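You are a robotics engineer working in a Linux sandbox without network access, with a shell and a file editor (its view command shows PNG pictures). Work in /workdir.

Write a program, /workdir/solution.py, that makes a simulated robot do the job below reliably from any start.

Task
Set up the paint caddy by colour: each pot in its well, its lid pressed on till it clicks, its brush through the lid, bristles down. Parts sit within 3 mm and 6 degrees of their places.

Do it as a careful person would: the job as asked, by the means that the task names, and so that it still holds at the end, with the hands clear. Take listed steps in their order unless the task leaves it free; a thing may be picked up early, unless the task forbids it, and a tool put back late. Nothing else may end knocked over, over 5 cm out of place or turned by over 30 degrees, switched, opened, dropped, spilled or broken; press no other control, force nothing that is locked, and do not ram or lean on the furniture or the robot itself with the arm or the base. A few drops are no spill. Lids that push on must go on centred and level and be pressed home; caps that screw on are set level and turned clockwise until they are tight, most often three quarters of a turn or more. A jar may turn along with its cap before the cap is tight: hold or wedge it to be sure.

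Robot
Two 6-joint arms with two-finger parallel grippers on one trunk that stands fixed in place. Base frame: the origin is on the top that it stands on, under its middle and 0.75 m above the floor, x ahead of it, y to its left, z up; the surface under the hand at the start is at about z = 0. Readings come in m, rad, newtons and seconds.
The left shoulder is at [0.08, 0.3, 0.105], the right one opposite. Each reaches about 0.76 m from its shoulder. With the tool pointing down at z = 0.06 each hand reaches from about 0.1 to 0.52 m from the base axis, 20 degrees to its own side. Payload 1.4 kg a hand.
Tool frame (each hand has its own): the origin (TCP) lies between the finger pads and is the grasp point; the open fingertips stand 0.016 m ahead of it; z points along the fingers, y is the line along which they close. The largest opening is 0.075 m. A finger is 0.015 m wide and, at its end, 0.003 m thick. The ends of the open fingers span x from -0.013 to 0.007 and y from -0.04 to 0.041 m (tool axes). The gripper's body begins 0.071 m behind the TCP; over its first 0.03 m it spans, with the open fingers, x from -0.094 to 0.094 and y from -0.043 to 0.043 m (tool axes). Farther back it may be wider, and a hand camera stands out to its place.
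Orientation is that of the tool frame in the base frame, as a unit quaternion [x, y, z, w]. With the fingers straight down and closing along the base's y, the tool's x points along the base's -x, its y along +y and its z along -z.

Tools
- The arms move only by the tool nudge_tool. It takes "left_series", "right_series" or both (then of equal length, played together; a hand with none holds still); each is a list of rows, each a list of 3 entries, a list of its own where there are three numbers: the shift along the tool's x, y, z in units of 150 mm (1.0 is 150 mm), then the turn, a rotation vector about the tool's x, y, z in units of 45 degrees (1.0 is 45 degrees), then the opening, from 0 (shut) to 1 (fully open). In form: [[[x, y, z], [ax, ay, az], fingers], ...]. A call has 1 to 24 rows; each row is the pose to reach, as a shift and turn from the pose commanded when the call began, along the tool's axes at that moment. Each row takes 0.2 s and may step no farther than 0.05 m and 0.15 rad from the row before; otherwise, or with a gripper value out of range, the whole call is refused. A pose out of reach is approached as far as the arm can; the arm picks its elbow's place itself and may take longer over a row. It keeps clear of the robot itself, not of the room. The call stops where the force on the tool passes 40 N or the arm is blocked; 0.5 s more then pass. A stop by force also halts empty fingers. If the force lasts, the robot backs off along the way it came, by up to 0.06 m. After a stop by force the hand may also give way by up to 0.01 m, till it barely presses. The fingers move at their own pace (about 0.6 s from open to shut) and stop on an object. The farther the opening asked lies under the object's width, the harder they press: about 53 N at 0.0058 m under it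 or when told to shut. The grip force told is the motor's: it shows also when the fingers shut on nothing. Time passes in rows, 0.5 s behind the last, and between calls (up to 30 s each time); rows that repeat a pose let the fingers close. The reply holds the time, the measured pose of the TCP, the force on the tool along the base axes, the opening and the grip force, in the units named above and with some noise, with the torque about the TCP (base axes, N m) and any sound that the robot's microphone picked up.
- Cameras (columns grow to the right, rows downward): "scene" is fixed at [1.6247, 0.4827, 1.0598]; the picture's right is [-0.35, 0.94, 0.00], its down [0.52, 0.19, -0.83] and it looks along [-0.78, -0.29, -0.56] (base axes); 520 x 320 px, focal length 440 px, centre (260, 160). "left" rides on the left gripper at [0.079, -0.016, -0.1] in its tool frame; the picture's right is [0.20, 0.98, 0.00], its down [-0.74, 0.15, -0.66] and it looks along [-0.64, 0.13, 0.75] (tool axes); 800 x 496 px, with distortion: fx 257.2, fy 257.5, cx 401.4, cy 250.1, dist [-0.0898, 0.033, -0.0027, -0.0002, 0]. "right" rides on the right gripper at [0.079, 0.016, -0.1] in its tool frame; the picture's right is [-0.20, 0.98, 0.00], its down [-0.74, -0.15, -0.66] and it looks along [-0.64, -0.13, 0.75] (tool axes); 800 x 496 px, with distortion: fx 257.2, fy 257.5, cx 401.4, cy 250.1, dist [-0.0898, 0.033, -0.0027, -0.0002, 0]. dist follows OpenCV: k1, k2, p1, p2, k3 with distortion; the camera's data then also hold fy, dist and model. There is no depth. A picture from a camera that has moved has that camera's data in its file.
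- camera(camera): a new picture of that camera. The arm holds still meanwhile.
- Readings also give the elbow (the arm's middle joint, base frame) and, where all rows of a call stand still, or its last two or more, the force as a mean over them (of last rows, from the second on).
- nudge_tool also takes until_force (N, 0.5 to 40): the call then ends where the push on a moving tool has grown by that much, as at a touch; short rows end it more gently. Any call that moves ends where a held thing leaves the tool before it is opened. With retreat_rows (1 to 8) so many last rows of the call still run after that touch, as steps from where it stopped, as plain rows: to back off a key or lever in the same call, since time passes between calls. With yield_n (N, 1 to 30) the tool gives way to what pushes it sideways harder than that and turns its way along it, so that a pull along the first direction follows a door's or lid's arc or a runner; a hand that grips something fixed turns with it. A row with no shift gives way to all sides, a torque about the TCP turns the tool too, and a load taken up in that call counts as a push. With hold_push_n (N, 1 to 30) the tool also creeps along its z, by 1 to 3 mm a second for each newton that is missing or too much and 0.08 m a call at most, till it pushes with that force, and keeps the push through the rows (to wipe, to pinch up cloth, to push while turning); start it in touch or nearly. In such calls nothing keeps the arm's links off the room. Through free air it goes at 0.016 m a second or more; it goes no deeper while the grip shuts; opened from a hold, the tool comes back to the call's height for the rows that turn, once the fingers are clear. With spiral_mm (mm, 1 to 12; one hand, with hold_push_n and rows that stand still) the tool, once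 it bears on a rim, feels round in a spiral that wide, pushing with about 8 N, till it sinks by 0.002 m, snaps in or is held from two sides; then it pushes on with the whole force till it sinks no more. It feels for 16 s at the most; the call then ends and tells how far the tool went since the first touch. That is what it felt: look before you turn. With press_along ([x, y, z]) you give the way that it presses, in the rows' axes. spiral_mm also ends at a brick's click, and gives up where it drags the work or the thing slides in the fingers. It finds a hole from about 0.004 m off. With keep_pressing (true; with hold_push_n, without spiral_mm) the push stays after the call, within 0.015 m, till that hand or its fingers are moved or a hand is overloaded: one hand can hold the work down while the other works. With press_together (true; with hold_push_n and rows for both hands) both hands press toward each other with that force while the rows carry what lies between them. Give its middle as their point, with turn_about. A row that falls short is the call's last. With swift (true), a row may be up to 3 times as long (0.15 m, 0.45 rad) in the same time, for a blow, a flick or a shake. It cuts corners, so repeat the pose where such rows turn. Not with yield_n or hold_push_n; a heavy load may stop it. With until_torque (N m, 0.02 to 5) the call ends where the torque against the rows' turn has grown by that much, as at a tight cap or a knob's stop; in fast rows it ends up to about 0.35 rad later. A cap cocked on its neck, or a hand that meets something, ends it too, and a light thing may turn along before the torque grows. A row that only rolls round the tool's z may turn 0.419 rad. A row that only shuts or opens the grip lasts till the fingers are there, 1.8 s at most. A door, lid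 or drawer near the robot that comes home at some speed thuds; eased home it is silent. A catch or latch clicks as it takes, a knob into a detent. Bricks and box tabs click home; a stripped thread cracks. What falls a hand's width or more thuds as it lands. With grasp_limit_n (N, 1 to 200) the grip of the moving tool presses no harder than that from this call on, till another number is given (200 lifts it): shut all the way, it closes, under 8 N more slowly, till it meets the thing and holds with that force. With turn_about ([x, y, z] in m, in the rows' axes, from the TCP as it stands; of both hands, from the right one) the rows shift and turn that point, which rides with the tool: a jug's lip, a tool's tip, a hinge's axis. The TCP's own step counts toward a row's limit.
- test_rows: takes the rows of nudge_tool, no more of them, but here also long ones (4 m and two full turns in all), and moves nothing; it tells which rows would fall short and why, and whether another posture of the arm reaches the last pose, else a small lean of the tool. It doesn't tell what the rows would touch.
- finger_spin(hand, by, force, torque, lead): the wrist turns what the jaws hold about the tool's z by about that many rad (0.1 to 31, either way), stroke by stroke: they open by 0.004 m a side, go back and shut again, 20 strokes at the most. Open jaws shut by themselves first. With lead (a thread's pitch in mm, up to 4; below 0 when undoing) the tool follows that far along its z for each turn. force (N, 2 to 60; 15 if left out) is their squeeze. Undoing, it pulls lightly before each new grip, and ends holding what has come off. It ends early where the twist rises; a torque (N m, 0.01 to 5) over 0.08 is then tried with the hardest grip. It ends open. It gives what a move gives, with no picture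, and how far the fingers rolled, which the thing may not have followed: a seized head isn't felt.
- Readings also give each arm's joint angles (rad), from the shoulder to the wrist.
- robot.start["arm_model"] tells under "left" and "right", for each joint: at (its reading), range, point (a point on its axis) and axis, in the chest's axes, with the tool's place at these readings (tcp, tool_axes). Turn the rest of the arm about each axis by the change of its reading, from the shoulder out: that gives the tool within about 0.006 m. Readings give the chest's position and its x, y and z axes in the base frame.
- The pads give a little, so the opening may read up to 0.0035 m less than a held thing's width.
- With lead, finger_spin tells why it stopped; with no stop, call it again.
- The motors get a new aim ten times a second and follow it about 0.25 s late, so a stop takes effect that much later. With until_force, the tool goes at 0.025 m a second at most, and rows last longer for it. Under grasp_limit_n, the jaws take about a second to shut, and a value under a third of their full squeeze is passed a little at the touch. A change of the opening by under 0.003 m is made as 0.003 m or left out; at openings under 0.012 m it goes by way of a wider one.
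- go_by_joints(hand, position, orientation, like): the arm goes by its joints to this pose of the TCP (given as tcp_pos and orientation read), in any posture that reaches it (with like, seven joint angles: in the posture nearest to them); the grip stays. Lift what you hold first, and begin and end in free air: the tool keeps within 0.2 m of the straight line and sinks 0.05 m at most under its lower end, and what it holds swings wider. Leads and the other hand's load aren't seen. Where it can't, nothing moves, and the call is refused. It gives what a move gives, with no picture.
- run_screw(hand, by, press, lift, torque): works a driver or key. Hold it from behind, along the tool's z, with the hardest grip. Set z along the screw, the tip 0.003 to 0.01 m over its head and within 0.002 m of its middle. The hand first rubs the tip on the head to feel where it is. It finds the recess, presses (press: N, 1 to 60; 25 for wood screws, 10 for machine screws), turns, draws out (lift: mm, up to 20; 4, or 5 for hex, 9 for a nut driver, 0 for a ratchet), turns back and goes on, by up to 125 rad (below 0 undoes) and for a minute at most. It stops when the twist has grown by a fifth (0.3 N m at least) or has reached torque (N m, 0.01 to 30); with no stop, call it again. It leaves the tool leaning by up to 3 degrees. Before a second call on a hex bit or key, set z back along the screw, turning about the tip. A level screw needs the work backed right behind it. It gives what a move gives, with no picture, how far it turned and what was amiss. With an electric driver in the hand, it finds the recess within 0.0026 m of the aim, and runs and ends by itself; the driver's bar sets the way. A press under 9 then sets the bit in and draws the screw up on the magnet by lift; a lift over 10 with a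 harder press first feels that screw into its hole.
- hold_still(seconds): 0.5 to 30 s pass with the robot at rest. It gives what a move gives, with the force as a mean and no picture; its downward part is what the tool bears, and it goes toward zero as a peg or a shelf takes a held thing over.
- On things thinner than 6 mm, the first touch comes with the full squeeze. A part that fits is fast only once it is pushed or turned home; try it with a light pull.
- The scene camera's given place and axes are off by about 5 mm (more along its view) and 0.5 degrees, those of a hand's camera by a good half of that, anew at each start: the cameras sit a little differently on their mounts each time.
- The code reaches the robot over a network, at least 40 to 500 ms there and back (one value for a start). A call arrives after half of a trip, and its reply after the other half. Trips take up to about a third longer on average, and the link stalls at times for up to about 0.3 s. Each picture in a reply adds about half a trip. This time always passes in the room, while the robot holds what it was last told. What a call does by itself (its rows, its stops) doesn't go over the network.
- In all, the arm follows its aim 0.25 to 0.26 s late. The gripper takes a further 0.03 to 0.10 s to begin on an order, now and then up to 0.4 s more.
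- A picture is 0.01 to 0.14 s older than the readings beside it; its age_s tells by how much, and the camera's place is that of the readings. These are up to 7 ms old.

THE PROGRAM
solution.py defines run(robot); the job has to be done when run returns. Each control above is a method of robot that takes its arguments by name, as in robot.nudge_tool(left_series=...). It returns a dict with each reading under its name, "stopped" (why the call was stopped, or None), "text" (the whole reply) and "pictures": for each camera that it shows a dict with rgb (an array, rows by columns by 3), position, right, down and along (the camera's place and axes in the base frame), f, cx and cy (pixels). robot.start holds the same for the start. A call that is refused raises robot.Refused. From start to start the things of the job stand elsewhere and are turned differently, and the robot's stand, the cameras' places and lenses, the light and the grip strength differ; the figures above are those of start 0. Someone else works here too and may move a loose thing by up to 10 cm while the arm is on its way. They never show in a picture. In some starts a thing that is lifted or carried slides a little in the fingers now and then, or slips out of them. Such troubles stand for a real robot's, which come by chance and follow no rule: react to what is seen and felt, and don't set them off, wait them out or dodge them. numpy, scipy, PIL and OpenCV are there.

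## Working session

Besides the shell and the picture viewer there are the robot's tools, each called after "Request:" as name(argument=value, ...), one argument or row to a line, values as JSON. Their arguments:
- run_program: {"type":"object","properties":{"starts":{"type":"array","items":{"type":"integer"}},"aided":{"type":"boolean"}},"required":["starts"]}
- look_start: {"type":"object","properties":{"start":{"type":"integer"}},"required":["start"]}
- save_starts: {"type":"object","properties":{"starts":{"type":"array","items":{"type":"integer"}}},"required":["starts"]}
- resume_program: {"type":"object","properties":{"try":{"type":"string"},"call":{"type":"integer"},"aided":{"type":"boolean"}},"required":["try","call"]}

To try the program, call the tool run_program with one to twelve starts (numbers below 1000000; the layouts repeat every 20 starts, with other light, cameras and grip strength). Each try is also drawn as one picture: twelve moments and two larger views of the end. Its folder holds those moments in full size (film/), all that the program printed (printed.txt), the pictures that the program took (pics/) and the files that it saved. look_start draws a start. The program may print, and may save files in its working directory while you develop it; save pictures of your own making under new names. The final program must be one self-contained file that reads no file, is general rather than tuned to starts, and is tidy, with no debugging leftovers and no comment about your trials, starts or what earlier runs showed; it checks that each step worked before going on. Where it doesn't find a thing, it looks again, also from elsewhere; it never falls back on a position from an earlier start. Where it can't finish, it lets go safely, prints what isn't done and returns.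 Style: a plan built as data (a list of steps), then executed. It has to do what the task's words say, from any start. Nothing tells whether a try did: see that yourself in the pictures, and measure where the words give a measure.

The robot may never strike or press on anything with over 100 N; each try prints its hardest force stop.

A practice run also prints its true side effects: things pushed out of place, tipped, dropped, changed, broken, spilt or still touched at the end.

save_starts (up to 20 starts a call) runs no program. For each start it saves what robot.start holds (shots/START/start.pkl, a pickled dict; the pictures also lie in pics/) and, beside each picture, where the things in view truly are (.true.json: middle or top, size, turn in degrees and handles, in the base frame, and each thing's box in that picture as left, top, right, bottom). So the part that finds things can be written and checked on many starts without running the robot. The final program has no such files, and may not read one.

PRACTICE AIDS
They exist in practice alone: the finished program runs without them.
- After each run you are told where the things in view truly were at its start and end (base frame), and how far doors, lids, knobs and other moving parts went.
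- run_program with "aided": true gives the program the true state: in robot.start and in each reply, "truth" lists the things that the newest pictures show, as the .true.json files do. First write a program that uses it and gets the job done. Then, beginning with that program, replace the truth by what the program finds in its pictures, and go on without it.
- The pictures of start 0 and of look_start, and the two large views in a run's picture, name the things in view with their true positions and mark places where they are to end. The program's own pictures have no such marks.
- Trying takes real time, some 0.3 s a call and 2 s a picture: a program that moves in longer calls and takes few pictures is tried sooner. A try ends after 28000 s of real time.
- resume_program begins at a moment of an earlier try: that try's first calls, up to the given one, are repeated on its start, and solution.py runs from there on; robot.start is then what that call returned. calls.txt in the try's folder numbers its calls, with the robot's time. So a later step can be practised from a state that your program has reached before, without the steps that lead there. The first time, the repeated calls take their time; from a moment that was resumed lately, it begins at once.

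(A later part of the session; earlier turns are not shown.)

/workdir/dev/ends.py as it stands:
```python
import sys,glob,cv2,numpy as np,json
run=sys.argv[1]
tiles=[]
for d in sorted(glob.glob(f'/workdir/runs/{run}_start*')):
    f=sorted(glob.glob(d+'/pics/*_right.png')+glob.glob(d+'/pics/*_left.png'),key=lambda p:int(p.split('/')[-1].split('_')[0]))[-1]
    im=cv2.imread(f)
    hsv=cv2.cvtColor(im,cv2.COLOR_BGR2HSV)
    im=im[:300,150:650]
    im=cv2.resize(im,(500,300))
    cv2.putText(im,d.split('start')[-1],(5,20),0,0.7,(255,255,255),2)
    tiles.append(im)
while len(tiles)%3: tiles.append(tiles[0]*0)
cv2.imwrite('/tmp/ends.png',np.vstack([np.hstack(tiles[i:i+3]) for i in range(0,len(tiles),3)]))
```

Request:
run_program(
  starts=[700,702,703,705,707,710,713,715,716,717,718,721],
)

```text
start 700: the program ran to its end; ended at 1143 s after 709 calls; force stops 0; side effects: none; picture: runs/026_start700/film.png
truly, at the start (base frame, m): non-spill pot middle [0.386, 0.325, 0.037], turned -76.0 degrees; stubby brush middle [0.25, -0.1, 0.084], turned 0.0 degrees; non-spill pot middle [0.199, 0.204, 0.037], turned -172.0 degrees; stubby brush middle [0.25, 0.05, 0.084], turned 0.0 degrees; non-spill pot middle [0.483, 0.292, 0.037], turned -147.0 degrees; stubby brush middle [0.25, -0.05, 0.084], turned 0.0 degrees; non-spill pot middle [0.357, 0.168, 0.037], turned 119.0 degrees; stubby brush middle [0.25, -0.15, 0.084], turned 0.0 degrees; non-spill pot middle [0.481, 0.172, 0.037], turned 15.0 degrees; stubby brush middle [0.25, 0.1, 0.084], turned 0.0 degrees; non-spill pot middle [0.309, 0.364, 0.037], turned 2.0 degrees; stubby brush middle [0.25, 0.0, 0.084], turned 0.0 degrees; funnel lid middle [0.373, -0.23, 0.017], turned 0.0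 degrees; funnel lid middle [0.466, -0.361, 0.017], turned 45.0 degrees; funnel lid middle [0.208, -0.299, 0.017], turned 116.0 degrees; funnel lid middle [0.461, -0.23, 0.017], turned 0.0 degrees
truly, at the end (base frame, m): non-spill pot middle [0.435, 0.063, 0.045], turned -111.0 degrees; stubby brush middle [0.434, 0.063, 0.096], turned 46.0 degrees; non-spill pot middle [0.434, -0.024, 0.045], turned 150.0 degrees; stubby brush middle [0.435, -0.024, 0.096], turned -44.0 degrees; non-spill pot middle [0.435, -0.113, 0.045], turned 169.0 degrees; stubby brush middle [0.436, -0.112, 0.096], turned -50.0 degrees; non-spill pot middle [0.347, 0.064, 0.045], turned 95.0 degrees; stubby brush middle [0.346, 0.063, 0.096], turned 13.0 degrees; non-spill pot middle [0.347, -0.025, 0.045], turned -37.0 degrees; stubby brush middle [0.347, -0.026, 0.096], turned -24.0 degrees; non-spill pot middle [0.346, -0.112, 0.045], turned -89.0 degrees; stubby brush middle [0.347, -0.113, 0.096], turned -30.0 degrees; funnel lid middle [0.435, 0.063, 0.069], turned 17.0 degrees; funnel lid middle [0.434, -0.024, 0.069], turned 83.0 degrees; funnel lid middle [0.435, -0.113, 0.069], turned 169.0 degrees; funnel lid middle [0.347, 0.064, 0.069], turned 52.0 degrees
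red brush: things have moved
The caddy is set up.

start 702: the program ran to its end; ended at 895 s after 632 calls; force stops 0; side effects: none; picture: runs/026_start702/film.png
truly, at the start (base frame, m): non-spill pot middle [0.396, 0.298, 0.037], turned 78.0 degrees; stubby brush middle [0.25, -0.05, 0.084], turned 0.0 degrees; non-spill pot middle [0.285, 0.23, 0.037], turned 0.0 degrees; stubby brush middle [0.25, 0.1, 0.084], turned 0.0 degrees; non-spill pot middle [0.436, 0.389, 0.037], turned -116.0 degrees; stubby brush middle [0.25, 0.0, 0.084], turned 0.0 degrees; non-spill pot middle [0.373, 0.23, 0.037], turned 0.0 degrees; stubby brush middle [0.25, -0.1, 0.084], turned 0.0 degrees; non-spill pot middle [0.469, 0.205, 0.037], turned -115.0 degrees; stubby brush middle [0.25, 0.15, 0.084], turned 0.0 degrees; non-spill pot middle [0.208, 0.312, 0.037], turned 63.0 degrees; stubby brush middle [0.25, 0.05, 0.084], turned 0.0 degrees; funnel lid middle [0.373, -0.18, 0.017], turned 0.0 degrees; funnel lid middle [0.461, -0.265, 0.017], turned 0.0 degrees; funnel lid middle [0.232, -0.274, 0.017], turned -106.0 degrees; funnel lid middle [0.476, -0.173, 0.017], turned -10.0 degrees
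truly, at the end (base frame, m): non-spill pot middle [0.434, 0.114, 0.045], turned 55.0 degrees; stubby brush middle [0.433, 0.114, 0.096], turned 37.0 degrees; non-spill pot middle [0.434, 0.025, 0.045], turned -75.0 degrees; stubby brush middle [0.434, 0.026, 0.096], turned -43.0 degrees; non-spill pot middle [0.434, -0.063, 0.045], turned -176.0 degrees; stubby brush middle [0.435, -0.063, 0.096], turned -50.0 degrees; non-spill pot middle [0.347, 0.113, 0.045], turned -66.0 degrees; stubby brush middle [0.347, 0.113, 0.096], turned 41.0 degrees; non-spill pot middle [0.346, 0.025, 0.045], turned -131.0 degrees; stubby brush middle [0.345, 0.024, 0.096], turned -8.0 degrees; non-spill pot middle [0.345, -0.063, 0.045], turned -41.0 degrees; stubby brush middle [0.346, -0.062, 0.096], turned -2.0 degrees; funnel lid middle [0.434, 0.114, 0.069], turned 0.0 degrees; funnel lid middle [0.434, 0.025, 0.069], turned 38.0 degrees; funnel lid middle [0.434, -0.063, 0.069], turned -53.0 degrees; funnel lid middle [0.347, 0.113, 0.069], turned 42.0 degrees
orange pot: things have moved
The caddy is set up.

start 703: the program ran to its end; ended at 1038 s after 610 calls; force stops 0; side effects: none; picture: runs/026_start703/film.png
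truly, at the start (base frame, m): non-spill pot middle [0.383, 0.148, 0.037], turned 85.0 degrees; stubby brush middle [0.247, -0.201, 0.084], turned 3.0 degrees; non-spill pot middle [0.284, 0.08, 0.037], turned 0.0 degrees; stubby brush middle [0.248, -0.051, 0.084], turned 5.0 degrees; non-spill pot middle [0.501, 0.153, 0.037], turned 119.0 degrees; stubby brush middle [0.248, -0.151, 0.084], turned 3.0 degrees; non-spill pot middle [0.361, 0.065, 0.037], turned 106.0 degrees; stubby brush middle [0.247, -0.251, 0.084], turned -14.0 degrees; non-spill pot middle [0.459, 0.079, 0.037], turned 0.0 degrees; stubby brush middle [0.249, -0.001, 0.084], turned 3.0 degrees; non-spill pot middle [0.236, 0.162, 0.037], turned 153.0 degrees; stubby brush middle [0.248, -0.101, 0.084], turned 2.0 degrees; funnel lid middle [0.372, -0.33, 0.017], turned 0.0 degrees; funnel lid middle [0.499, -0.419, 0.017], turned 160.0 degrees; funnel lid middle [0.258, -0.451, 0.017], turned 73.0 degrees; funnel lid middle [0.46, -0.33, 0.017], turned 0.0 degrees
truly, at the end (base frame, m): non-spill pot middle [0.433, -0.037, 0.045], turned 93.0 degrees; stubby brush middle [0.433, -0.038, 0.096], turned 34.0 degrees; non-spill pot middle [0.433, -0.126, 0.045], turned -16.0 degrees; stubby brush middle [0.433, -0.128, 0.096], turned -49.0 degrees; non-spill pot middle [0.434, -0.215, 0.045], turned 24.0 degrees; stubby brush middle [0.434, -0.215, 0.096], turned -56.0 degrees; non-spill pot middle [0.346, -0.037, 0.045], turned 106.0 degrees; stubby brush middle [0.346, -0.037, 0.096], turned 17.0 degrees; non-spill pot middle [0.345, -0.125, 0.045], turned -38.0 degrees; stubby brush middle [0.345, -0.126, 0.096], turned -27.0 degrees; non-spill pot middle [0.345, -0.213, 0.045],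 turned 100.0 degrees; stubby brush middle [0.345, -0.214, 0.096], turned -27.0 degrees; funnel lid middle [0.433, -0.037, 0.069], turned 46.0 degrees; funnel lid middle [0.433, -0.126, 0.069], turned -170.0 degrees; funnel lid middle [0.434, -0.215, 0.069], turned 127.0 degrees; funnel lid middle [0.346, -0.037, 0.069], turned 68.0 degrees
The caddy is set up.

start 705: the program ran to its end; ended at 888 s after 686 calls; force stops 0; side effects: none; picture: runs/026_start705/film.png
truly, at the start (base frame, m): non-spill pot middle [0.301, 0.126, 0.037], turned -22.0 degrees; stubby brush middle [0.248, -0.251, 0.084], turned -14.0 degrees; non-spill pot middle [0.186, -0.021, 0.037], turned 37.0 degrees; stubby brush middle [0.249, -0.101, 0.084], turned 0.0 degrees; non-spill pot middle [0.46, 0.115, 0.037], turned 0.0 degrees; stubby brush middle [0.249, -0.201, 0.084], turned 0.0 degrees; non-spill pot middle [0.343, 0.003, 0.037], turned 80.0 degrees; stubby brush middle [0.249, -0.3, 0.084], turned -2.0 degrees; non-spill pot middle [0.46, 0.03, 0.037], turned 0.0 degrees; stubby brush middle [0.249, -0.051, 0.084], turned 0.0 degrees; non-spill pot middle [0.216, 0.163, 0.037], turned -148.0 degrees; stubby brush middle [0.249, -0.15, 0.084], turned 0.0 degrees; funnel lid middle [0.385, -0.367, 0.017], turned 177.0 degrees; funnel lid middle [0.495, -0.504, 0.017], turned -27.0 degrees; funnel lid middle [0.239, -0.515, 0.017], turned 80.0 degrees; funnel lid middle [0.46, -0.38, 0.017], turned 0.0 degrees
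truly, at the end (base frame, m): non-spill pot middle [0.433, -0.087, 0.045], turned -52.0 degrees; stubby brush middle [0.434, -0.087, 0.096], turned 16.0 degrees; non-spill pot middle [0.433, -0.175, 0.045], turned -60.0 degrees; stubby brush middle [0.433, -0.175, 0.096], turned -60.0 degrees; non-spill pot middle [0.433, -0.263, 0.045], turned -61.0 degrees; stubby brush middle [0.432, -0.264, 0.096], turned 0.0 degrees; non-spill pot middle [0.345, -0.087, 0.045], turned 65.0 degrees; stubby brush middle [0.346, -0.087, 0.096], turned 36.0 degrees; non-spill pot middle [0.345, -0.175, 0.045], turned 23.0 degrees; stubby brush middle [0.345, -0.176, 0.096], turned -29.0 degrees; non-spill pot middle [0.346, -0.264, 0.045], turned -169.0 degrees; stubby brush middle [0.347, -0.264, 0.096], turned -30.0 degrees; funnel lid middle [0.433, -0.087, 0.069], turned -123.0 degrees; funnel lid middle [0.433, -0.175, 0.069], turned 10.0 degrees; funnel lid middle [0.433, -0.263, 0.069], turned 148.0 degrees; funnel lid middle [0.345, -0.087, 0.069], turned 75.0 degrees
The caddy is set up.

start 707: the program ran to its end; ended at 841 s after 581 calls; force stops 0; side effects: none; picture: runs/026_start707/film.png
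truly, at the start (base frame, m): non-spill pot middle [0.424, 0.314, 0.037], turned -75.0 degrees; stubby brush middle [0.25, -0.15, 0.084], turned 0.0 degrees; non-spill pot middle [0.267, 0.183, 0.037], turned 23.0 degrees; stubby brush middle [0.25, 0.0, 0.084], turned 0.0 degrees; non-spill pot middle [0.441, 0.203, 0.037], turned 14.0 degrees; stubby brush middle [0.25, -0.1, 0.084], turned 0.0 degrees; non-spill pot middle [0.373, 0.13, 0.037], turned 0.0 degrees; non-spill pot middle [0.461, 0.13, 0.037], turned 0.0 degrees; stubby brush middle [0.25, 0.05, 0.084], turned 0.0 degrees; non-spill pot middle [0.301, 0.289, 0.037], turned -70.0 degrees; stubby brush middle [0.25, -0.05, 0.084], turned 0.0 degrees; funnel lid middle [0.373, -0.28, 0.017], turned 0.0 degrees; funnel lid middle [0.461, -0.365, 0.017], turned 0.0 degrees; funnel lid middle [0.183, -0.32, 0.017], turned -161.0 degrees; funnel lid middle [0.461, -0.28, 0.017], turned 0.0 degrees; funnel lid middle [0.285, -0.28, 0.017], turned 0.0 degrees
truly, at the end (base frame, m): non-spill pot middle [0.434, 0.015, 0.045], turned -113.0 degrees; stubby brush middle [0.434, 0.015, 0.096], turned 31.0 degrees; non-spill pot middle [0.434, -0.075, 0.045], turned 5.0 degrees; stubby brush middle [0.434, -0.075, 0.096], turned -51.0 degrees; non-spill pot middle [0.436, -0.163, 0.045], turned -23.0 degrees; stubby brush middle [0.437, -0.163, 0.096], turned -53.0 degrees; non-spill pot middle [0.347, 0.014, 0.045], turned -25.0 degrees; stubby brush middle [0.348, 0.015, 0.096], turned 15.0 degrees; non-spill pot middle [0.346, -0.074, 0.045], turned -38.0 degrees; stubby brush middle [0.347, -0.075, 0.096], turned -23.0 degrees; non-spill pot middle [0.346, -0.163, 0.045], turned -140.0 degrees; stubby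 brush middle [0.346, -0.163, 0.096], turned -21.0 degrees; funnel lid middle [0.434, 0.015, 0.069], turned 29.0 degrees; funnel lid middle [0.434, -0.075, 0.069], turned 50.0 degrees; funnel lid middle [0.436, -0.163, 0.069], turned -107.0 degrees; funnel lid middle [0.347, 0.014, 0.069], turned 60.0 degrees
The caddy is set up.

start 710: the program ran to its end; ended at 1249 s after 698 calls; force stops 0; side effects: none; picture: runs/026_start710/film.png
truly, at the start (base frame, m): non-spill pot middle [0.373, 0.315, 0.037], turned 0.0 degrees; stubby brush middle [0.25, -0.05, 0.084], turned 0.0 degrees; non-spill pot middle [0.209, 0.287, 0.037], turned -4.0 degrees; stubby brush middle [0.25, 0.1, 0.084], turned 0.0 degrees; non-spill pot middle [0.446, 0.333, 0.037], turned 147.0 degrees; stubby brush middle [0.25, 0.0, 0.084], turned 0.0 degrees; non-spill pot middle [0.373, 0.23, 0.037], turned 0.0 degrees; stubby brush middle [0.25, -0.1, 0.084], turned 0.0 degrees; non-spill pot middle [0.461, 0.23, 0.037], turned 0.0 degrees; stubby brush middle [0.25, 0.15, 0.084], turned 0.0 degrees; non-spill pot middle [0.285, 0.315, 0.037], turned 0.0 degrees; stubby brush middle [0.25, 0.05, 0.084], turned 0.0 degrees; funnel lid middle [0.373, -0.18, 0.017], turned 0.0 degrees; funnel lid middle [0.495, -0.29, 0.017], turned -107.0 degrees; funnel lid middle [0.224, -0.325, 0.017], turned 166.0 degrees; funnel lid middle [0.461, -0.18, 0.017], turned 0.0 degrees
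truly, at the end (base frame, m): non-spill pot middle [0.434, 0.115, 0.045], turned -61.0 degrees; stubby brush middle [0.434, 0.114, 0.096], turned 30.0 degrees; non-spill pot middle [0.435, 0.025, 0.045], turned -74.0 degrees; stubby brush middle [0.436, 0.026, 0.096], turned -39.0 degrees; non-spill pot middle [0.434, -0.063, 0.045], turned 94.0 degrees; stubby brush middle [0.435, -0.064, 0.096], turned -53.0 degrees; non-spill pot middle [0.346, 0.114, 0.045], turned -36.0 degrees; stubby brush middle [0.346, 0.113, 0.096], turned 19.0 degrees; non-spill pot middle [0.348, 0.026, 0.045], turned -59.0 degrees; stubby brush middle [0.347, 0.026, 0.096], turned -8.0 degrees; non-spill pot middle [0.347, -0.063, 0.045], turned -63.0 degrees; stubby brush middle [0.348, -0.063, 0.096], turned -1.0 degrees; funnel lid middle [0.434, 0.115, 0.069], turned 8.0 degrees; funnel lid middle [0.435, 0.025, 0.069], turned -61.0 degrees; funnel lid middle [0.434, -0.063, 0.069], turned -111.0 degrees; funnel lid middle [0.346, 0.114, 0.069], turned 56.0 degrees
The caddy is set up.

start 713: the program ran to its end; ended at 1109 s after 698 calls; force stops 0; side effects: none; picture: runs/026_start713/film.png
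truly, at the start (base frame, m): non-spill pot middle [0.32, 0.174, 0.037], turned 31.0 degrees; stubby brush middle [0.247, -0.201, 0.084], turned 3.0 degrees; non-spill pot middle [0.23, 0.057, 0.037], turned 170.0 degrees; non-spill pot middle [0.446, 0.255, 0.037], turned 161.0 degrees; stubby brush middle [0.248, -0.151, 0.084], turned 2.0 degrees; non-spill pot middle [0.372, 0.079, 0.037], turned 0.0 degrees; stubby brush middle [0.247, -0.251, 0.084], turned -11.0 degrees; non-spill pot middle [0.487, 0.098, 0.037], turned -179.0 degrees; non-spill pot middle [0.192, 0.164, 0.037], turned 142.0 degrees; funnel lid middle [0.372, -0.33, 0.017], turned 0.0 degrees; funnel lid middle [0.489, -0.443, 0.017], turned -12.0 degrees; funnel lid middle [0.211, -0.484, 0.017], turned 95.0 degrees; funnel lid middle [0.46, -0.33, 0.017], turned 0.0 degrees; funnel lid middle [0.284, -0.33, 0.017], turned 0.0 degrees; funnel lid middle [0.372, -0.415, 0.017], turned 0.0 degrees; paint caddy middle [0.389, -0.126, 0.023], turned -90.0 degrees
truly, at the end (base frame, m): non-spill pot middle [0.434, -0.037, 0.045], turned -3.0 degrees; stubby brush middle [0.435, -0.037, 0.096], turned 34.0 degrees; non-spill pot middle [0.433, -0.126, 0.045], turned 110.0 degrees; stubby brush middle [0.433, -0.127, 0.096], turned -57.0 degrees; non-spill pot middle [0.434, -0.214, 0.045], turned 134.0 degrees; stubby brush middle [0.434, -0.215, 0.096], turned -66.0 degrees; non-spill pot middle [0.346, -0.037, 0.045], turned -16.0 degrees; stubby brush middle [0.347, -0.037, 0.096], turned 20.0 degrees; non-spill pot middle [0.345, -0.126, 0.045], turned 137.0 degrees; stubby brush middle [0.345, -0.127, 0.096], turned -28.0 degrees; non-spill pot middle [0.345, -0.214, 0.045], turned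 86.0 degrees; stubby brush middle [0.344, -0.213, 0.096], turned -28.0 degrees; funnel lid middle [0.434, -0.037, 0.069], turned 75.0 degrees; funnel lid middle [0.433, -0.126, 0.069], turned 26.0 degrees; funnel lid middle [0.434, -0.214, 0.069], turned 148.0 degrees; funnel lid middle [0.346, -0.037, 0.069], turned 68.0 degrees
yellow pot: things have moved
yellow lid: it isn't seen where it was
The caddy is set up.

start 715: the program ran to its end; ended at 980 s after 620 calls; force stops 0; side effects: none; picture: runs/026_start715/film.png
truly, at the start (base frame, m): non-spill pot middle [0.373, 0.215, 0.037], turned 0.0 degrees; stubby brush middle [0.25, -0.15, 0.084], turned 0.0 degrees; non-spill pot middle [0.201, 0.094, 0.037], turned 168.0 degrees; stubby brush middle [0.25, 0.0, 0.084], turned 0.0 degrees; non-spill pot middle [0.484, 0.226, 0.037], turned -136.0 degrees; stubby brush middle [0.25, -0.1, 0.084], turned 0.0 degrees; non-spill pot middle [0.373, 0.146, 0.037], turned -75.0 degrees; stubby brush middle [0.25, -0.2, 0.084], turned 0.0 degrees; non-spill pot middle [0.477, 0.116, 0.037], turned 139.0 degrees; stubby brush middle [0.25, 0.05, 0.084], turned 0.0 degrees; non-spill pot middle [0.246, 0.251, 0.037], turned 146.0 degrees; stubby brush middle [0.25, -0.05, 0.084], turned 0.0 degrees; funnel lid middle [0.373, -0.28, 0.017], turned 0.0 degrees; funnel lid middle [0.443, -0.452, 0.017], turned -135.0 degrees; funnel lid middle [0.287, -0.43, 0.017], turned -108.0 degrees; funnel lid middle [0.461, -0.28, 0.017], turned 0.0 degrees
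truly, at the end (base frame, m): non-spill pot middle [0.434, 0.013, 0.045], turned 18.0 degrees; stubby brush middle [0.434, 0.013, 0.096], turned 27.0 degrees; non-spill pot middle [0.433, -0.076, 0.045], turned 176.0 degrees; stubby brush middle [0.434, -0.075, 0.096], turned -50.0 degrees; non-spill pot middle [0.434, -0.164, 0.045], turned -158.0 degrees; stubby brush middle [0.435, -0.164, 0.096], turned -53.0 degrees; non-spill pot middle [0.346, 0.014, 0.045], turned -106.0 degrees; stubby brush middle [0.347, 0.015, 0.096], turned 15.0 degrees; non-spill pot middle [0.346, -0.075, 0.045], turned 95.0 degrees; stubby brush middle [0.347, -0.074, 0.096], turned -23.0 degrees; non-spill pot middle [0.345, -0.163, 0.045], turned 57.0 degrees; stubby brush middle [0.345, -0.164, 0.096], turned -28.0 degrees; funnel lid middle [0.434, 0.013, 0.069], turned 18.0 degrees; funnel lid middle [0.433, -0.076, 0.069], turned -82.0 degrees; funnel lid middle [0.434, -0.164, 0.069], turned -77.0 degrees; funnel lid middle [0.346, 0.014, 0.069], turned 61.0 degrees
The caddy is set up.

start 716: the program ran to its end; ended at 1123 s after 643 calls; force stops 0; side effects: none; picture: runs/026_start716/film.png
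truly, at the start (base frame, m): non-spill pot middle [0.427, 0.303, 0.037], turned 36.0 degrees; stubby brush middle [0.25, -0.15, 0.084], turned 0.0 degrees; non-spill pot middle [0.298, 0.131, 0.037], turned 45.0 degrees; stubby brush middle [0.25, 0.0, 0.084], turned 0.0 degrees; non-spill pot middle [0.461, 0.215, 0.037], turned 0.0 degrees; stubby brush middle [0.25, -0.1, 0.084], turned 0.0 degrees; non-spill pot middle [0.373, 0.13, 0.037], turned 0.0 degrees; stubby brush middle [0.25, -0.2, 0.084], turned 0.0 degrees; non-spill pot middle [0.461, 0.13, 0.037], turned 0.0 degrees; stubby brush middle [0.25, 0.05, 0.084], turned 0.0 degrees; stubby brush middle [0.25, -0.05, 0.084], turned 0.0 degrees; funnel lid middle [0.373, -0.28, 0.017], turned 0.0 degrees; funnel lid middle [0.455, -0.34, 0.017], turned 95.0 degrees; funnel lid middle [0.189, -0.359, 0.017], turned 106.0 degrees; funnel lid middle [0.471, -0.255, 0.017], turned -91.0 degrees; funnel lid middle [0.192, -0.22, 0.017], turned -81.0 degrees
truly, at the end (base frame, m): non-spill pot middle [0.434, 0.013, 0.045], turned -2.0 degrees; stubby brush middle [0.434, 0.013, 0.096], turned 28.0 degrees; non-spill pot middle [0.434, -0.075, 0.045], turned 39.0 degrees; stubby brush middle [0.433, -0.075, 0.096], turned -46.0 degrees; non-spill pot middle [0.434, -0.164, 0.045], turned -23.0 degrees; stubby brush middle [0.435, -0.165, 0.096], turned -53.0 degrees; non-spill pot middle [0.346, 0.014, 0.045], turned -24.0 degrees; stubby brush middle [0.347, 0.015, 0.096], turned 15.0 degrees; non-spill pot middle [0.345, -0.076, 0.045], turned -49.0 degrees; stubby brush middle [0.346, -0.075, 0.096], turned -23.0 degrees; non-spill pot middle [0.346, -0.163, 0.045], turned -132.0 degrees; stubby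 brush middle [0.345, -0.163, 0.096], turned -30.0 degrees; funnel lid middle [0.434, 0.013, 0.069], turned 15.0 degrees; funnel lid middle [0.434, -0.075, 0.069], turned 124.0 degrees; funnel lid middle [0.434, -0.164, 0.069], turned -164.0 degrees; funnel lid middle [0.346, 0.014, 0.069], turned 15.0 degrees
The caddy is set up.

start 717: the program ran to its end; ended at 942 s after 616 calls; force stops 0; side effects: none; picture: runs/026_start717/film.png
truly, at the start (base frame, m): non-spill pot middle [0.335, 0.209, 0.037], turned 58.0 degrees; stubby brush middle [0.25, -0.15, 0.084], turned 0.0 degrees; non-spill pot middle [0.192, 0.131, 0.037], turned -139.0 degrees; stubby brush middle [0.25, 0.0, 0.084], turned 0.0 degrees; non-spill pot middle [0.46, 0.268, 0.037], turned 36.0 degrees; stubby brush middle [0.25, -0.1, 0.084], turned 0.0 degrees; non-spill pot middle [0.373, 0.13, 0.037], turned 0.0 degrees; stubby brush middle [0.25, -0.2, 0.084], turned 0.0 degrees; non-spill pot middle [0.461, 0.13, 0.037], turned 0.0 degrees; stubby brush middle [0.25, 0.05, 0.084], turned 0.0 degrees; non-spill pot middle [0.23, 0.238, 0.037], turned -16.0 degrees; stubby brush middle [0.25, -0.05, 0.084], turned 0.0 degrees; funnel lid middle [0.373, -0.28, 0.017], turned 0.0 degrees; funnel lid middle [0.496, -0.366, 0.017], turned -76.0 degrees; funnel lid middle [0.313, -0.45, 0.017], turned 152.0 degrees; funnel lid middle [0.461, -0.28, 0.017], turned 0.0 degrees
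truly, at the end (base frame, m): non-spill pot middle [0.433, 0.014, 0.045], turned 35.0 degrees; stubby brush middle [0.432, 0.014, 0.096], turned 31.0 degrees; non-spill pot middle [0.434, -0.075, 0.045], turned -154.0 degrees; stubby brush middle [0.434, -0.075, 0.096], turned -52.0 degrees; non-spill pot middle [0.434, -0.163, 0.045], turned -10.0 degrees; stubby brush middle [0.435, -0.162, 0.096], turned -53.0 degrees; non-spill pot middle [0.347, 0.014, 0.045], turned -15.0 degrees; stubby brush middle [0.348, 0.013, 0.096], turned 15.0 degrees; non-spill pot middle [0.346, -0.075, 0.045], turned -41.0 degrees; stubby brush middle [0.347, -0.075, 0.096], turned -23.0 degrees; non-spill pot middle [0.346, -0.164, 0.045], turned -100.0 degrees; stubby brush middle [0.345, -0.164, 0.096], turned -30.0 degrees; funnel lid middle [0.433, 0.014, 0.069], turned 15.0 degrees; funnel lid middle [0.434, -0.075, 0.069], turned -39.0 degrees; funnel lid middle [0.434, -0.163, 0.069], turned -171.0 degrees; funnel lid middle [0.347, 0.014, 0.069], turned 60.0 degrees
The caddy is set up.

start 718: the program ran to its end; ended at 903 s after 644 calls; force stops 0; side effects: none; picture: runs/026_start718/film.png
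truly, at the start (base frame, m): non-spill pot middle [0.242, -0.188, 0.037], turned -62.0 degrees; stubby brush middle [0.4, 0.2, 0.084], turned -180.0 degrees; non-spill pot middle [0.371, -0.06, 0.037], turned 30.0 degrees; stubby brush middle [0.4, 0.05, 0.084], turned 180.0 degrees; non-spill pot middle [0.125, -0.157, 0.033], turned -134.0 degrees; stubby brush middle [0.4, 0.15, 0.084], turned 180.0 degrees; non-spill pot middle [0.277, -0.08, 0.037], turned -180.0 degrees; stubby brush middle [0.4, 0.25, 0.084], turned 180.0 degrees; non-spill pot middle [0.189, -0.08, 0.037], turned -180.0 degrees; stubby brush middle [0.4, 0.0, 0.084], turned -180.0 degrees; non-spill pot middle [0.316, -0.174, 0.037], turned 179.0 degrees; stubby brush middle [0.4, 0.1, 0.084], turned -180.0 degrees; funnel lid middle [0.277, 0.33, 0.017], turned -180.0 degrees; funnel lid middle [0.189, 0.415, 0.017], turned -180.0 degrees; funnel lid middle [0.347, 0.353, 0.017], turned 89.0 degrees; funnel lid middle [0.189, 0.33, 0.017], turned -180.0 degrees
truly, at the end (base frame, m): non-spill pot middle [0.216, 0.035, 0.045], turned -26.0 degrees; stubby brush middle [0.216, 0.035, 0.096], turned 158.0 degrees; non-spill pot middle [0.216, 0.124, 0.045], turned 61.0 degrees; stubby brush middle [0.217, 0.123, 0.096], turned 157.0 degrees; non-spill pot middle [0.216, 0.212, 0.045], turned 8.0 degrees; stubby brush middle [0.216, 0.211, 0.096], turned 165.0 degrees; non-spill pot middle [0.305, 0.036, 0.045], turned -172.0 degrees; stubby brush middle [0.305, 0.036, 0.096], turned 173.0 degrees; non-spill pot middle [0.305, 0.125, 0.045], turned -150.0 degrees; stubby brush middle [0.305, 0.125, 0.096], turned -142.0 degrees; non-spill pot middle [0.304, 0.213, 0.045], turned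 -174.0 degrees; stubby brush middle [0.304, 0.213, 0.096], turned -124.0 degrees; funnel lid middle [0.216, 0.035, 0.069], turned 111.0 degrees; funnel lid middle [0.216, 0.124, 0.069], turned 60.0 degrees; funnel lid middle [0.216, 0.212, 0.069], turned 68.0 degrees; funnel lid middle [0.305, 0.036, 0.069], turned 113.0 degrees
yellow pot: things have moved
yellow pot: things have moved
red lid: the left arm was stopped: stopped in row 6 (left hand): the held thing left the tool; the commanded pose is now the measured one
The caddy is set up.

start 721: the program ran to its end; ended at 1128 s after 782 calls; force stops 0; side effects: none; picture: runs/026_start721/film.png
truly, at the start (base frame, m): non-spill pot middle [0.373, 0.215, 0.037], turned 0.0 degrees; stubby brush middle [0.25, -0.15, 0.084], turned 0.0 degrees; non-spill pot middle [0.285, 0.13, 0.037], turned 0.0 degrees; stubby brush middle [0.25, 0.0, 0.084], turned 0.0 degrees; non-spill pot middle [0.46, 0.225, 0.037], turned -23.0 degrees; stubby brush middle [0.25, -0.1, 0.084], turned 0.0 degrees; non-spill pot middle [0.351, 0.125, 0.037], turned 94.0 degrees; stubby brush middle [0.25, -0.2, 0.084], turned 0.0 degrees; non-spill pot middle [0.494, 0.12, 0.037], turned -132.0 degrees; stubby brush middle [0.25, 0.05, 0.084], turned 0.0 degrees; non-spill pot middle [0.294, 0.237, 0.037], turned 161.0 degrees; stubby brush middle [0.25, -0.05, 0.084], turned 0.0 degrees; funnel lid middle [0.36, -0.259, 0.017], turned 2.0 degrees; funnel lid middle [0.512, -0.436, 0.016], turned -91.0 degrees; funnel lid middle [0.253, -0.439, 0.017], turned -28.0 degrees; funnel lid middle [0.461, -0.28, 0.017], turned 0.0 degrees
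truly, at the end (base frame, m): non-spill pot middle [0.435, 0.013, 0.045], turned -23.0 degrees; stubby brush middle [0.435, 0.013, 0.096], turned 29.0 degrees; non-spill pot middle [0.435, -0.075, 0.045], turned 8.0 degrees; stubby brush middle [0.436, -0.075, 0.096], turned -49.0 degrees; non-spill pot middle [0.434, -0.163, 0.045], turned -45.0 degrees; stubby brush middle [0.434, -0.163, 0.096], turned -60.0 degrees; non-spill pot middle [0.346, 0.012, 0.045], turned 79.0 degrees; stubby brush middle [0.347, 0.012, 0.096], turned 26.0 degrees; non-spill pot middle [0.346, -0.075, 0.045], turned -178.0 degrees; stubby brush middle [0.346, -0.076, 0.096], turned -23.0 degrees; non-spill pot middle [0.346, -0.163, 0.045], turned 100.0 degrees; stubby brush middle [0.346, -0.163, 0.096], turned -30.0 degrees; funnel lid middle [0.435, 0.013, 0.069], turned 2.0 degrees; funnel lid middle [0.435, -0.075, 0.069], turned -70.0 degrees; funnel lid middle [0.434, -0.163, 0.069], turned 26.0 degrees; funnel lid middle [0.346, 0.012, 0.069], turned 61.0 degrees
orange pot: things have moved
orange pot: things have moved
The caddy is set up.
```

```bash
cd /workdir && python3 dev/ends.py 026; ls runs/026_start707 runs/026_start707/film | head -40; grep -n -i 'left the tool' -B2 -A3 runs/026_start718/calls.txt | cut -c1-250 | head -20
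```

```text
runs/026_start707:
calls.txt
film
film.png
pics
printed.txt
solution.py

runs/026_start707/film:
00_0s.png
01_38s.png
02_73s.png
03_120s.png
04_161s.png
05_210s.png
06_279s.png
07_356s.png
08_439s.png
09_556s.png
10_685s.png
11_841s.png
```

View /tmp/ends.png

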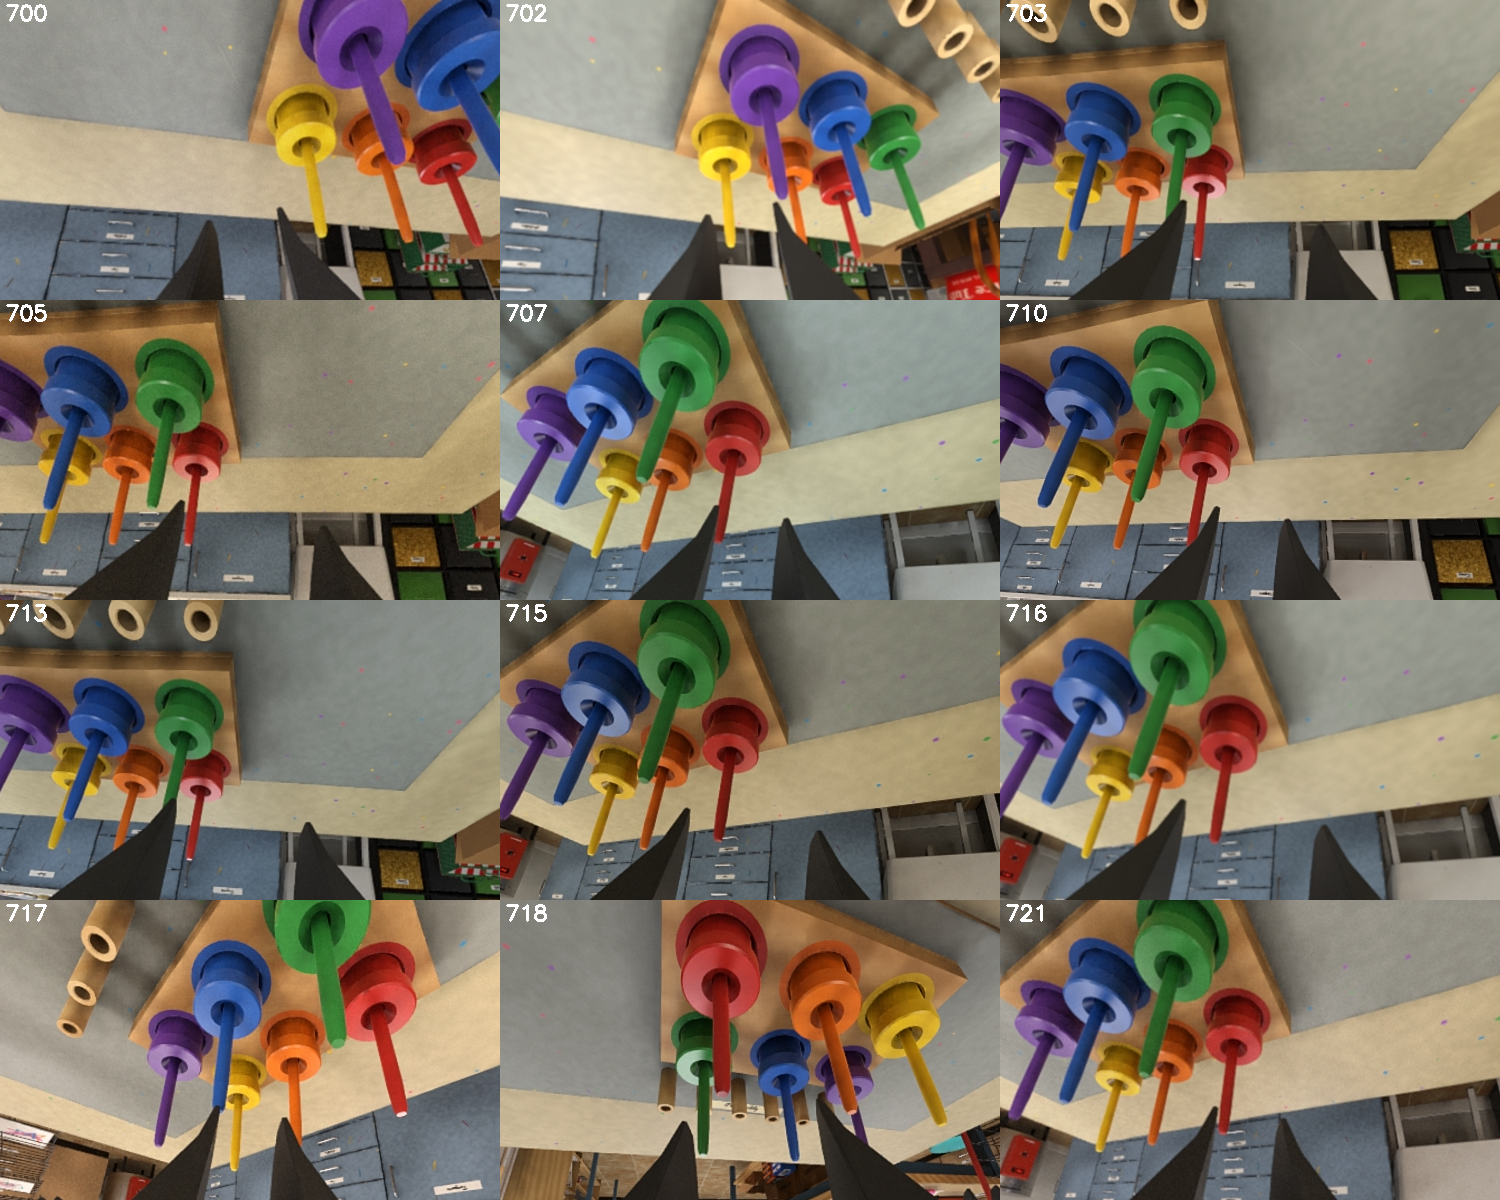

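View /workdir/runs/026_start707/film.png

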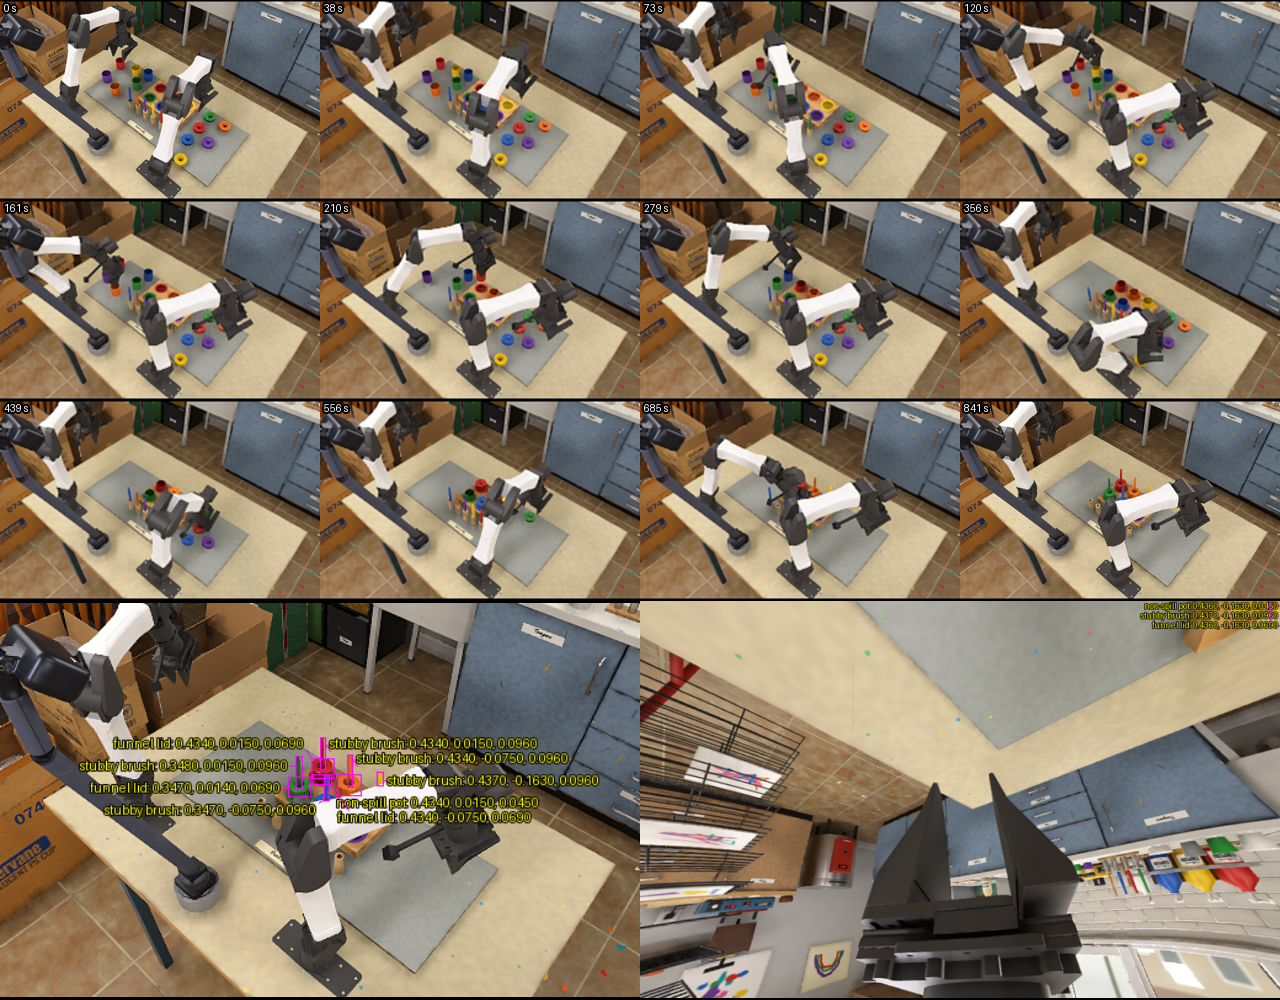

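```bash
cd /workdir && grep -n '^class \|^def \|    def ' solution.py | sed -n '48,200p'; cat runs/026_start718/printed.txt; head -5 runs/026_start718/calls.txt | cut -c1-200
```

```text
502:    def __init__(self, robot, name):
524:    def chain(self, joints):
533:    def angles(self, frames):
550:    def joints_for(self, readings):
553:    def modelled(self, joints, errors):
562:    def misses(self, errors, caddy):
568:    def true(self, joints):
571:    def solve(self, goals, margin=0.1):
583:    def bend(self, joints):
587:    def balls(self, opening):
593:    def leeway(self, joints, opening):
600:    def gaps(self, joints, opening, solids, floor, loaded=True):
611:    def clearance(self, joints, opening, solids, floor, loaded=True):
614:    def note(self, reply):
622:    def read(self, reading):
627:    def picture(self):
633:    def holding(self):
637:    def here(self):
640:    def take_up(self):
648:    def play(self, commands):
661:    def aim(self, command, pace=0.015):
667:    def joints_at(self, goal):
673:    def glide(self, goal):
677:    def levers(self, joints, point):
682:    def creep(self, goal, point=UP * 0, aside=(0, 0)):
693:    def pressing(self, joints, point, force):
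697:    def press(self, point, force):
700:    def follow(self, route):
713:    def set_grip(self, opening):
720:    def postures(self, azimuths, radii, heights, turns, tilts):
729:    def sees(self, joints, points):
736:    def rate(self, tools, lift, opening, solids, force):
754:    def route(self, goal, solids, floor):
756:        def room(joints):
759:        def clear(a, b):
796:class Table:
799:    def __init__(self):
803:    def rings(self, caddy, layout=None):
806:    def landmarks(self):
809:    def seat(self, thing):
816:    def home(self, thing):
824:    def beneath(self, thing):
828:    def solids(self, thing=None, sleeves=True):
838:    def spot_caddy(self, view):
850:            def misses(step):
863:    def sight(self, arm, joints, view, guess):
873:    def calibrate(self, arms):
875:        def caddy(values):
878:        def misses(values):
888:    def anchor(self, arm, view):
897:    def showing(self, kind, frame):
905:    def on_caddy(self, points, margin=0.0):
909:    def match(self, view, thing, frame, spread, windows=(10, 5, 3, 3)):
917:    def settle(self, view, thing, frame):
921:    def votes(self, view, thing, frames):
925:    def hole(self, view, brush):
931:    def stand_in_lid(self, view, brush):
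943:    def locate(self, view, thing, guess):
959:    def search(self, views, thing, around, reach):
996:    def recheck(self, view, thing, guess):
1008:    def verify(self, view, thing):
1016:    def review(self, view):
1029:    def track(self, view, around):
1048:    def record(self, thing, frame, sure=True):
1054:    def measure_load(self, arm, view):
1056:        def match(frame):
1078:    def thread_load(self, arm, view):
1086:class Job:
1090:    def __init__(self, robot):
1100:    def go(self, arm, joints):
1106:    def park(self, arm):
1109:    def travel(self, arm, joints):
1116:    def travel_to(self, arm, tool):
1123:    def look(self, arm):
1132:    def lookout(self, arms, points, used=(), weights=1.0):
1144:    def sweep(self, arms, around, spread, count, used):
1154:    def survey(self):
1158:        def shoot(arm, joints):
1164:        def sight(arm, joints, view, trusting):
1209:    def find(self, thing):
1223:    def rate(self, arm, thing, frames, grips, lift):
1228:    def rate_grips(self, arm, thing, frame, lift):
1233:    def choose(self, thing):
1240:        def offer(arm, foot, costs, extra):
1256:    def free_spots(self, thing, *arms):
1270:    def lower(self, arm, goal, point, entry, tolerance, stride):
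1275:        def off():
1278:        def sink(height):
1302:    def pick(self, arm, thing, grip):
1330:    def draw_out(self, arm):
1339:    def check_grip(self, arm):
1343:    def line_up(self, arm, foot):
1364:    def insert(self, arm, foot):
1384:    def lift_out(self, arm):
1389:    def press_on(self, arm, clicks):
1401:    def let_go(self, arm):
1407:    def put(self, arm, foot):
1417:    def set_down(self, arm):
1432:    def recover(self, arm):
1448:    def set_up(self, thing):
1467:    def inspect(self):
1476:    def plan(self):
1478:        def order(thing):
1485:    def undone(self):
1489:def mouth(thing, foot):
1496:def hover(thing, foot):
1501:def run(robot):
yellow pot: things have moved
yellow pot: things have moved
red lid: the left arm was stopped: stopped in row 6 (left hand): the held thing left the tool; the commanded pose is now the measured one
The caddy is set up.
1 1.0 s go_by_joints
2 2.9 s nudge_tool
3 3.7 s go_by_joints
4 5.6 s nudge_tool
5 9.8 s nudge_tool
```

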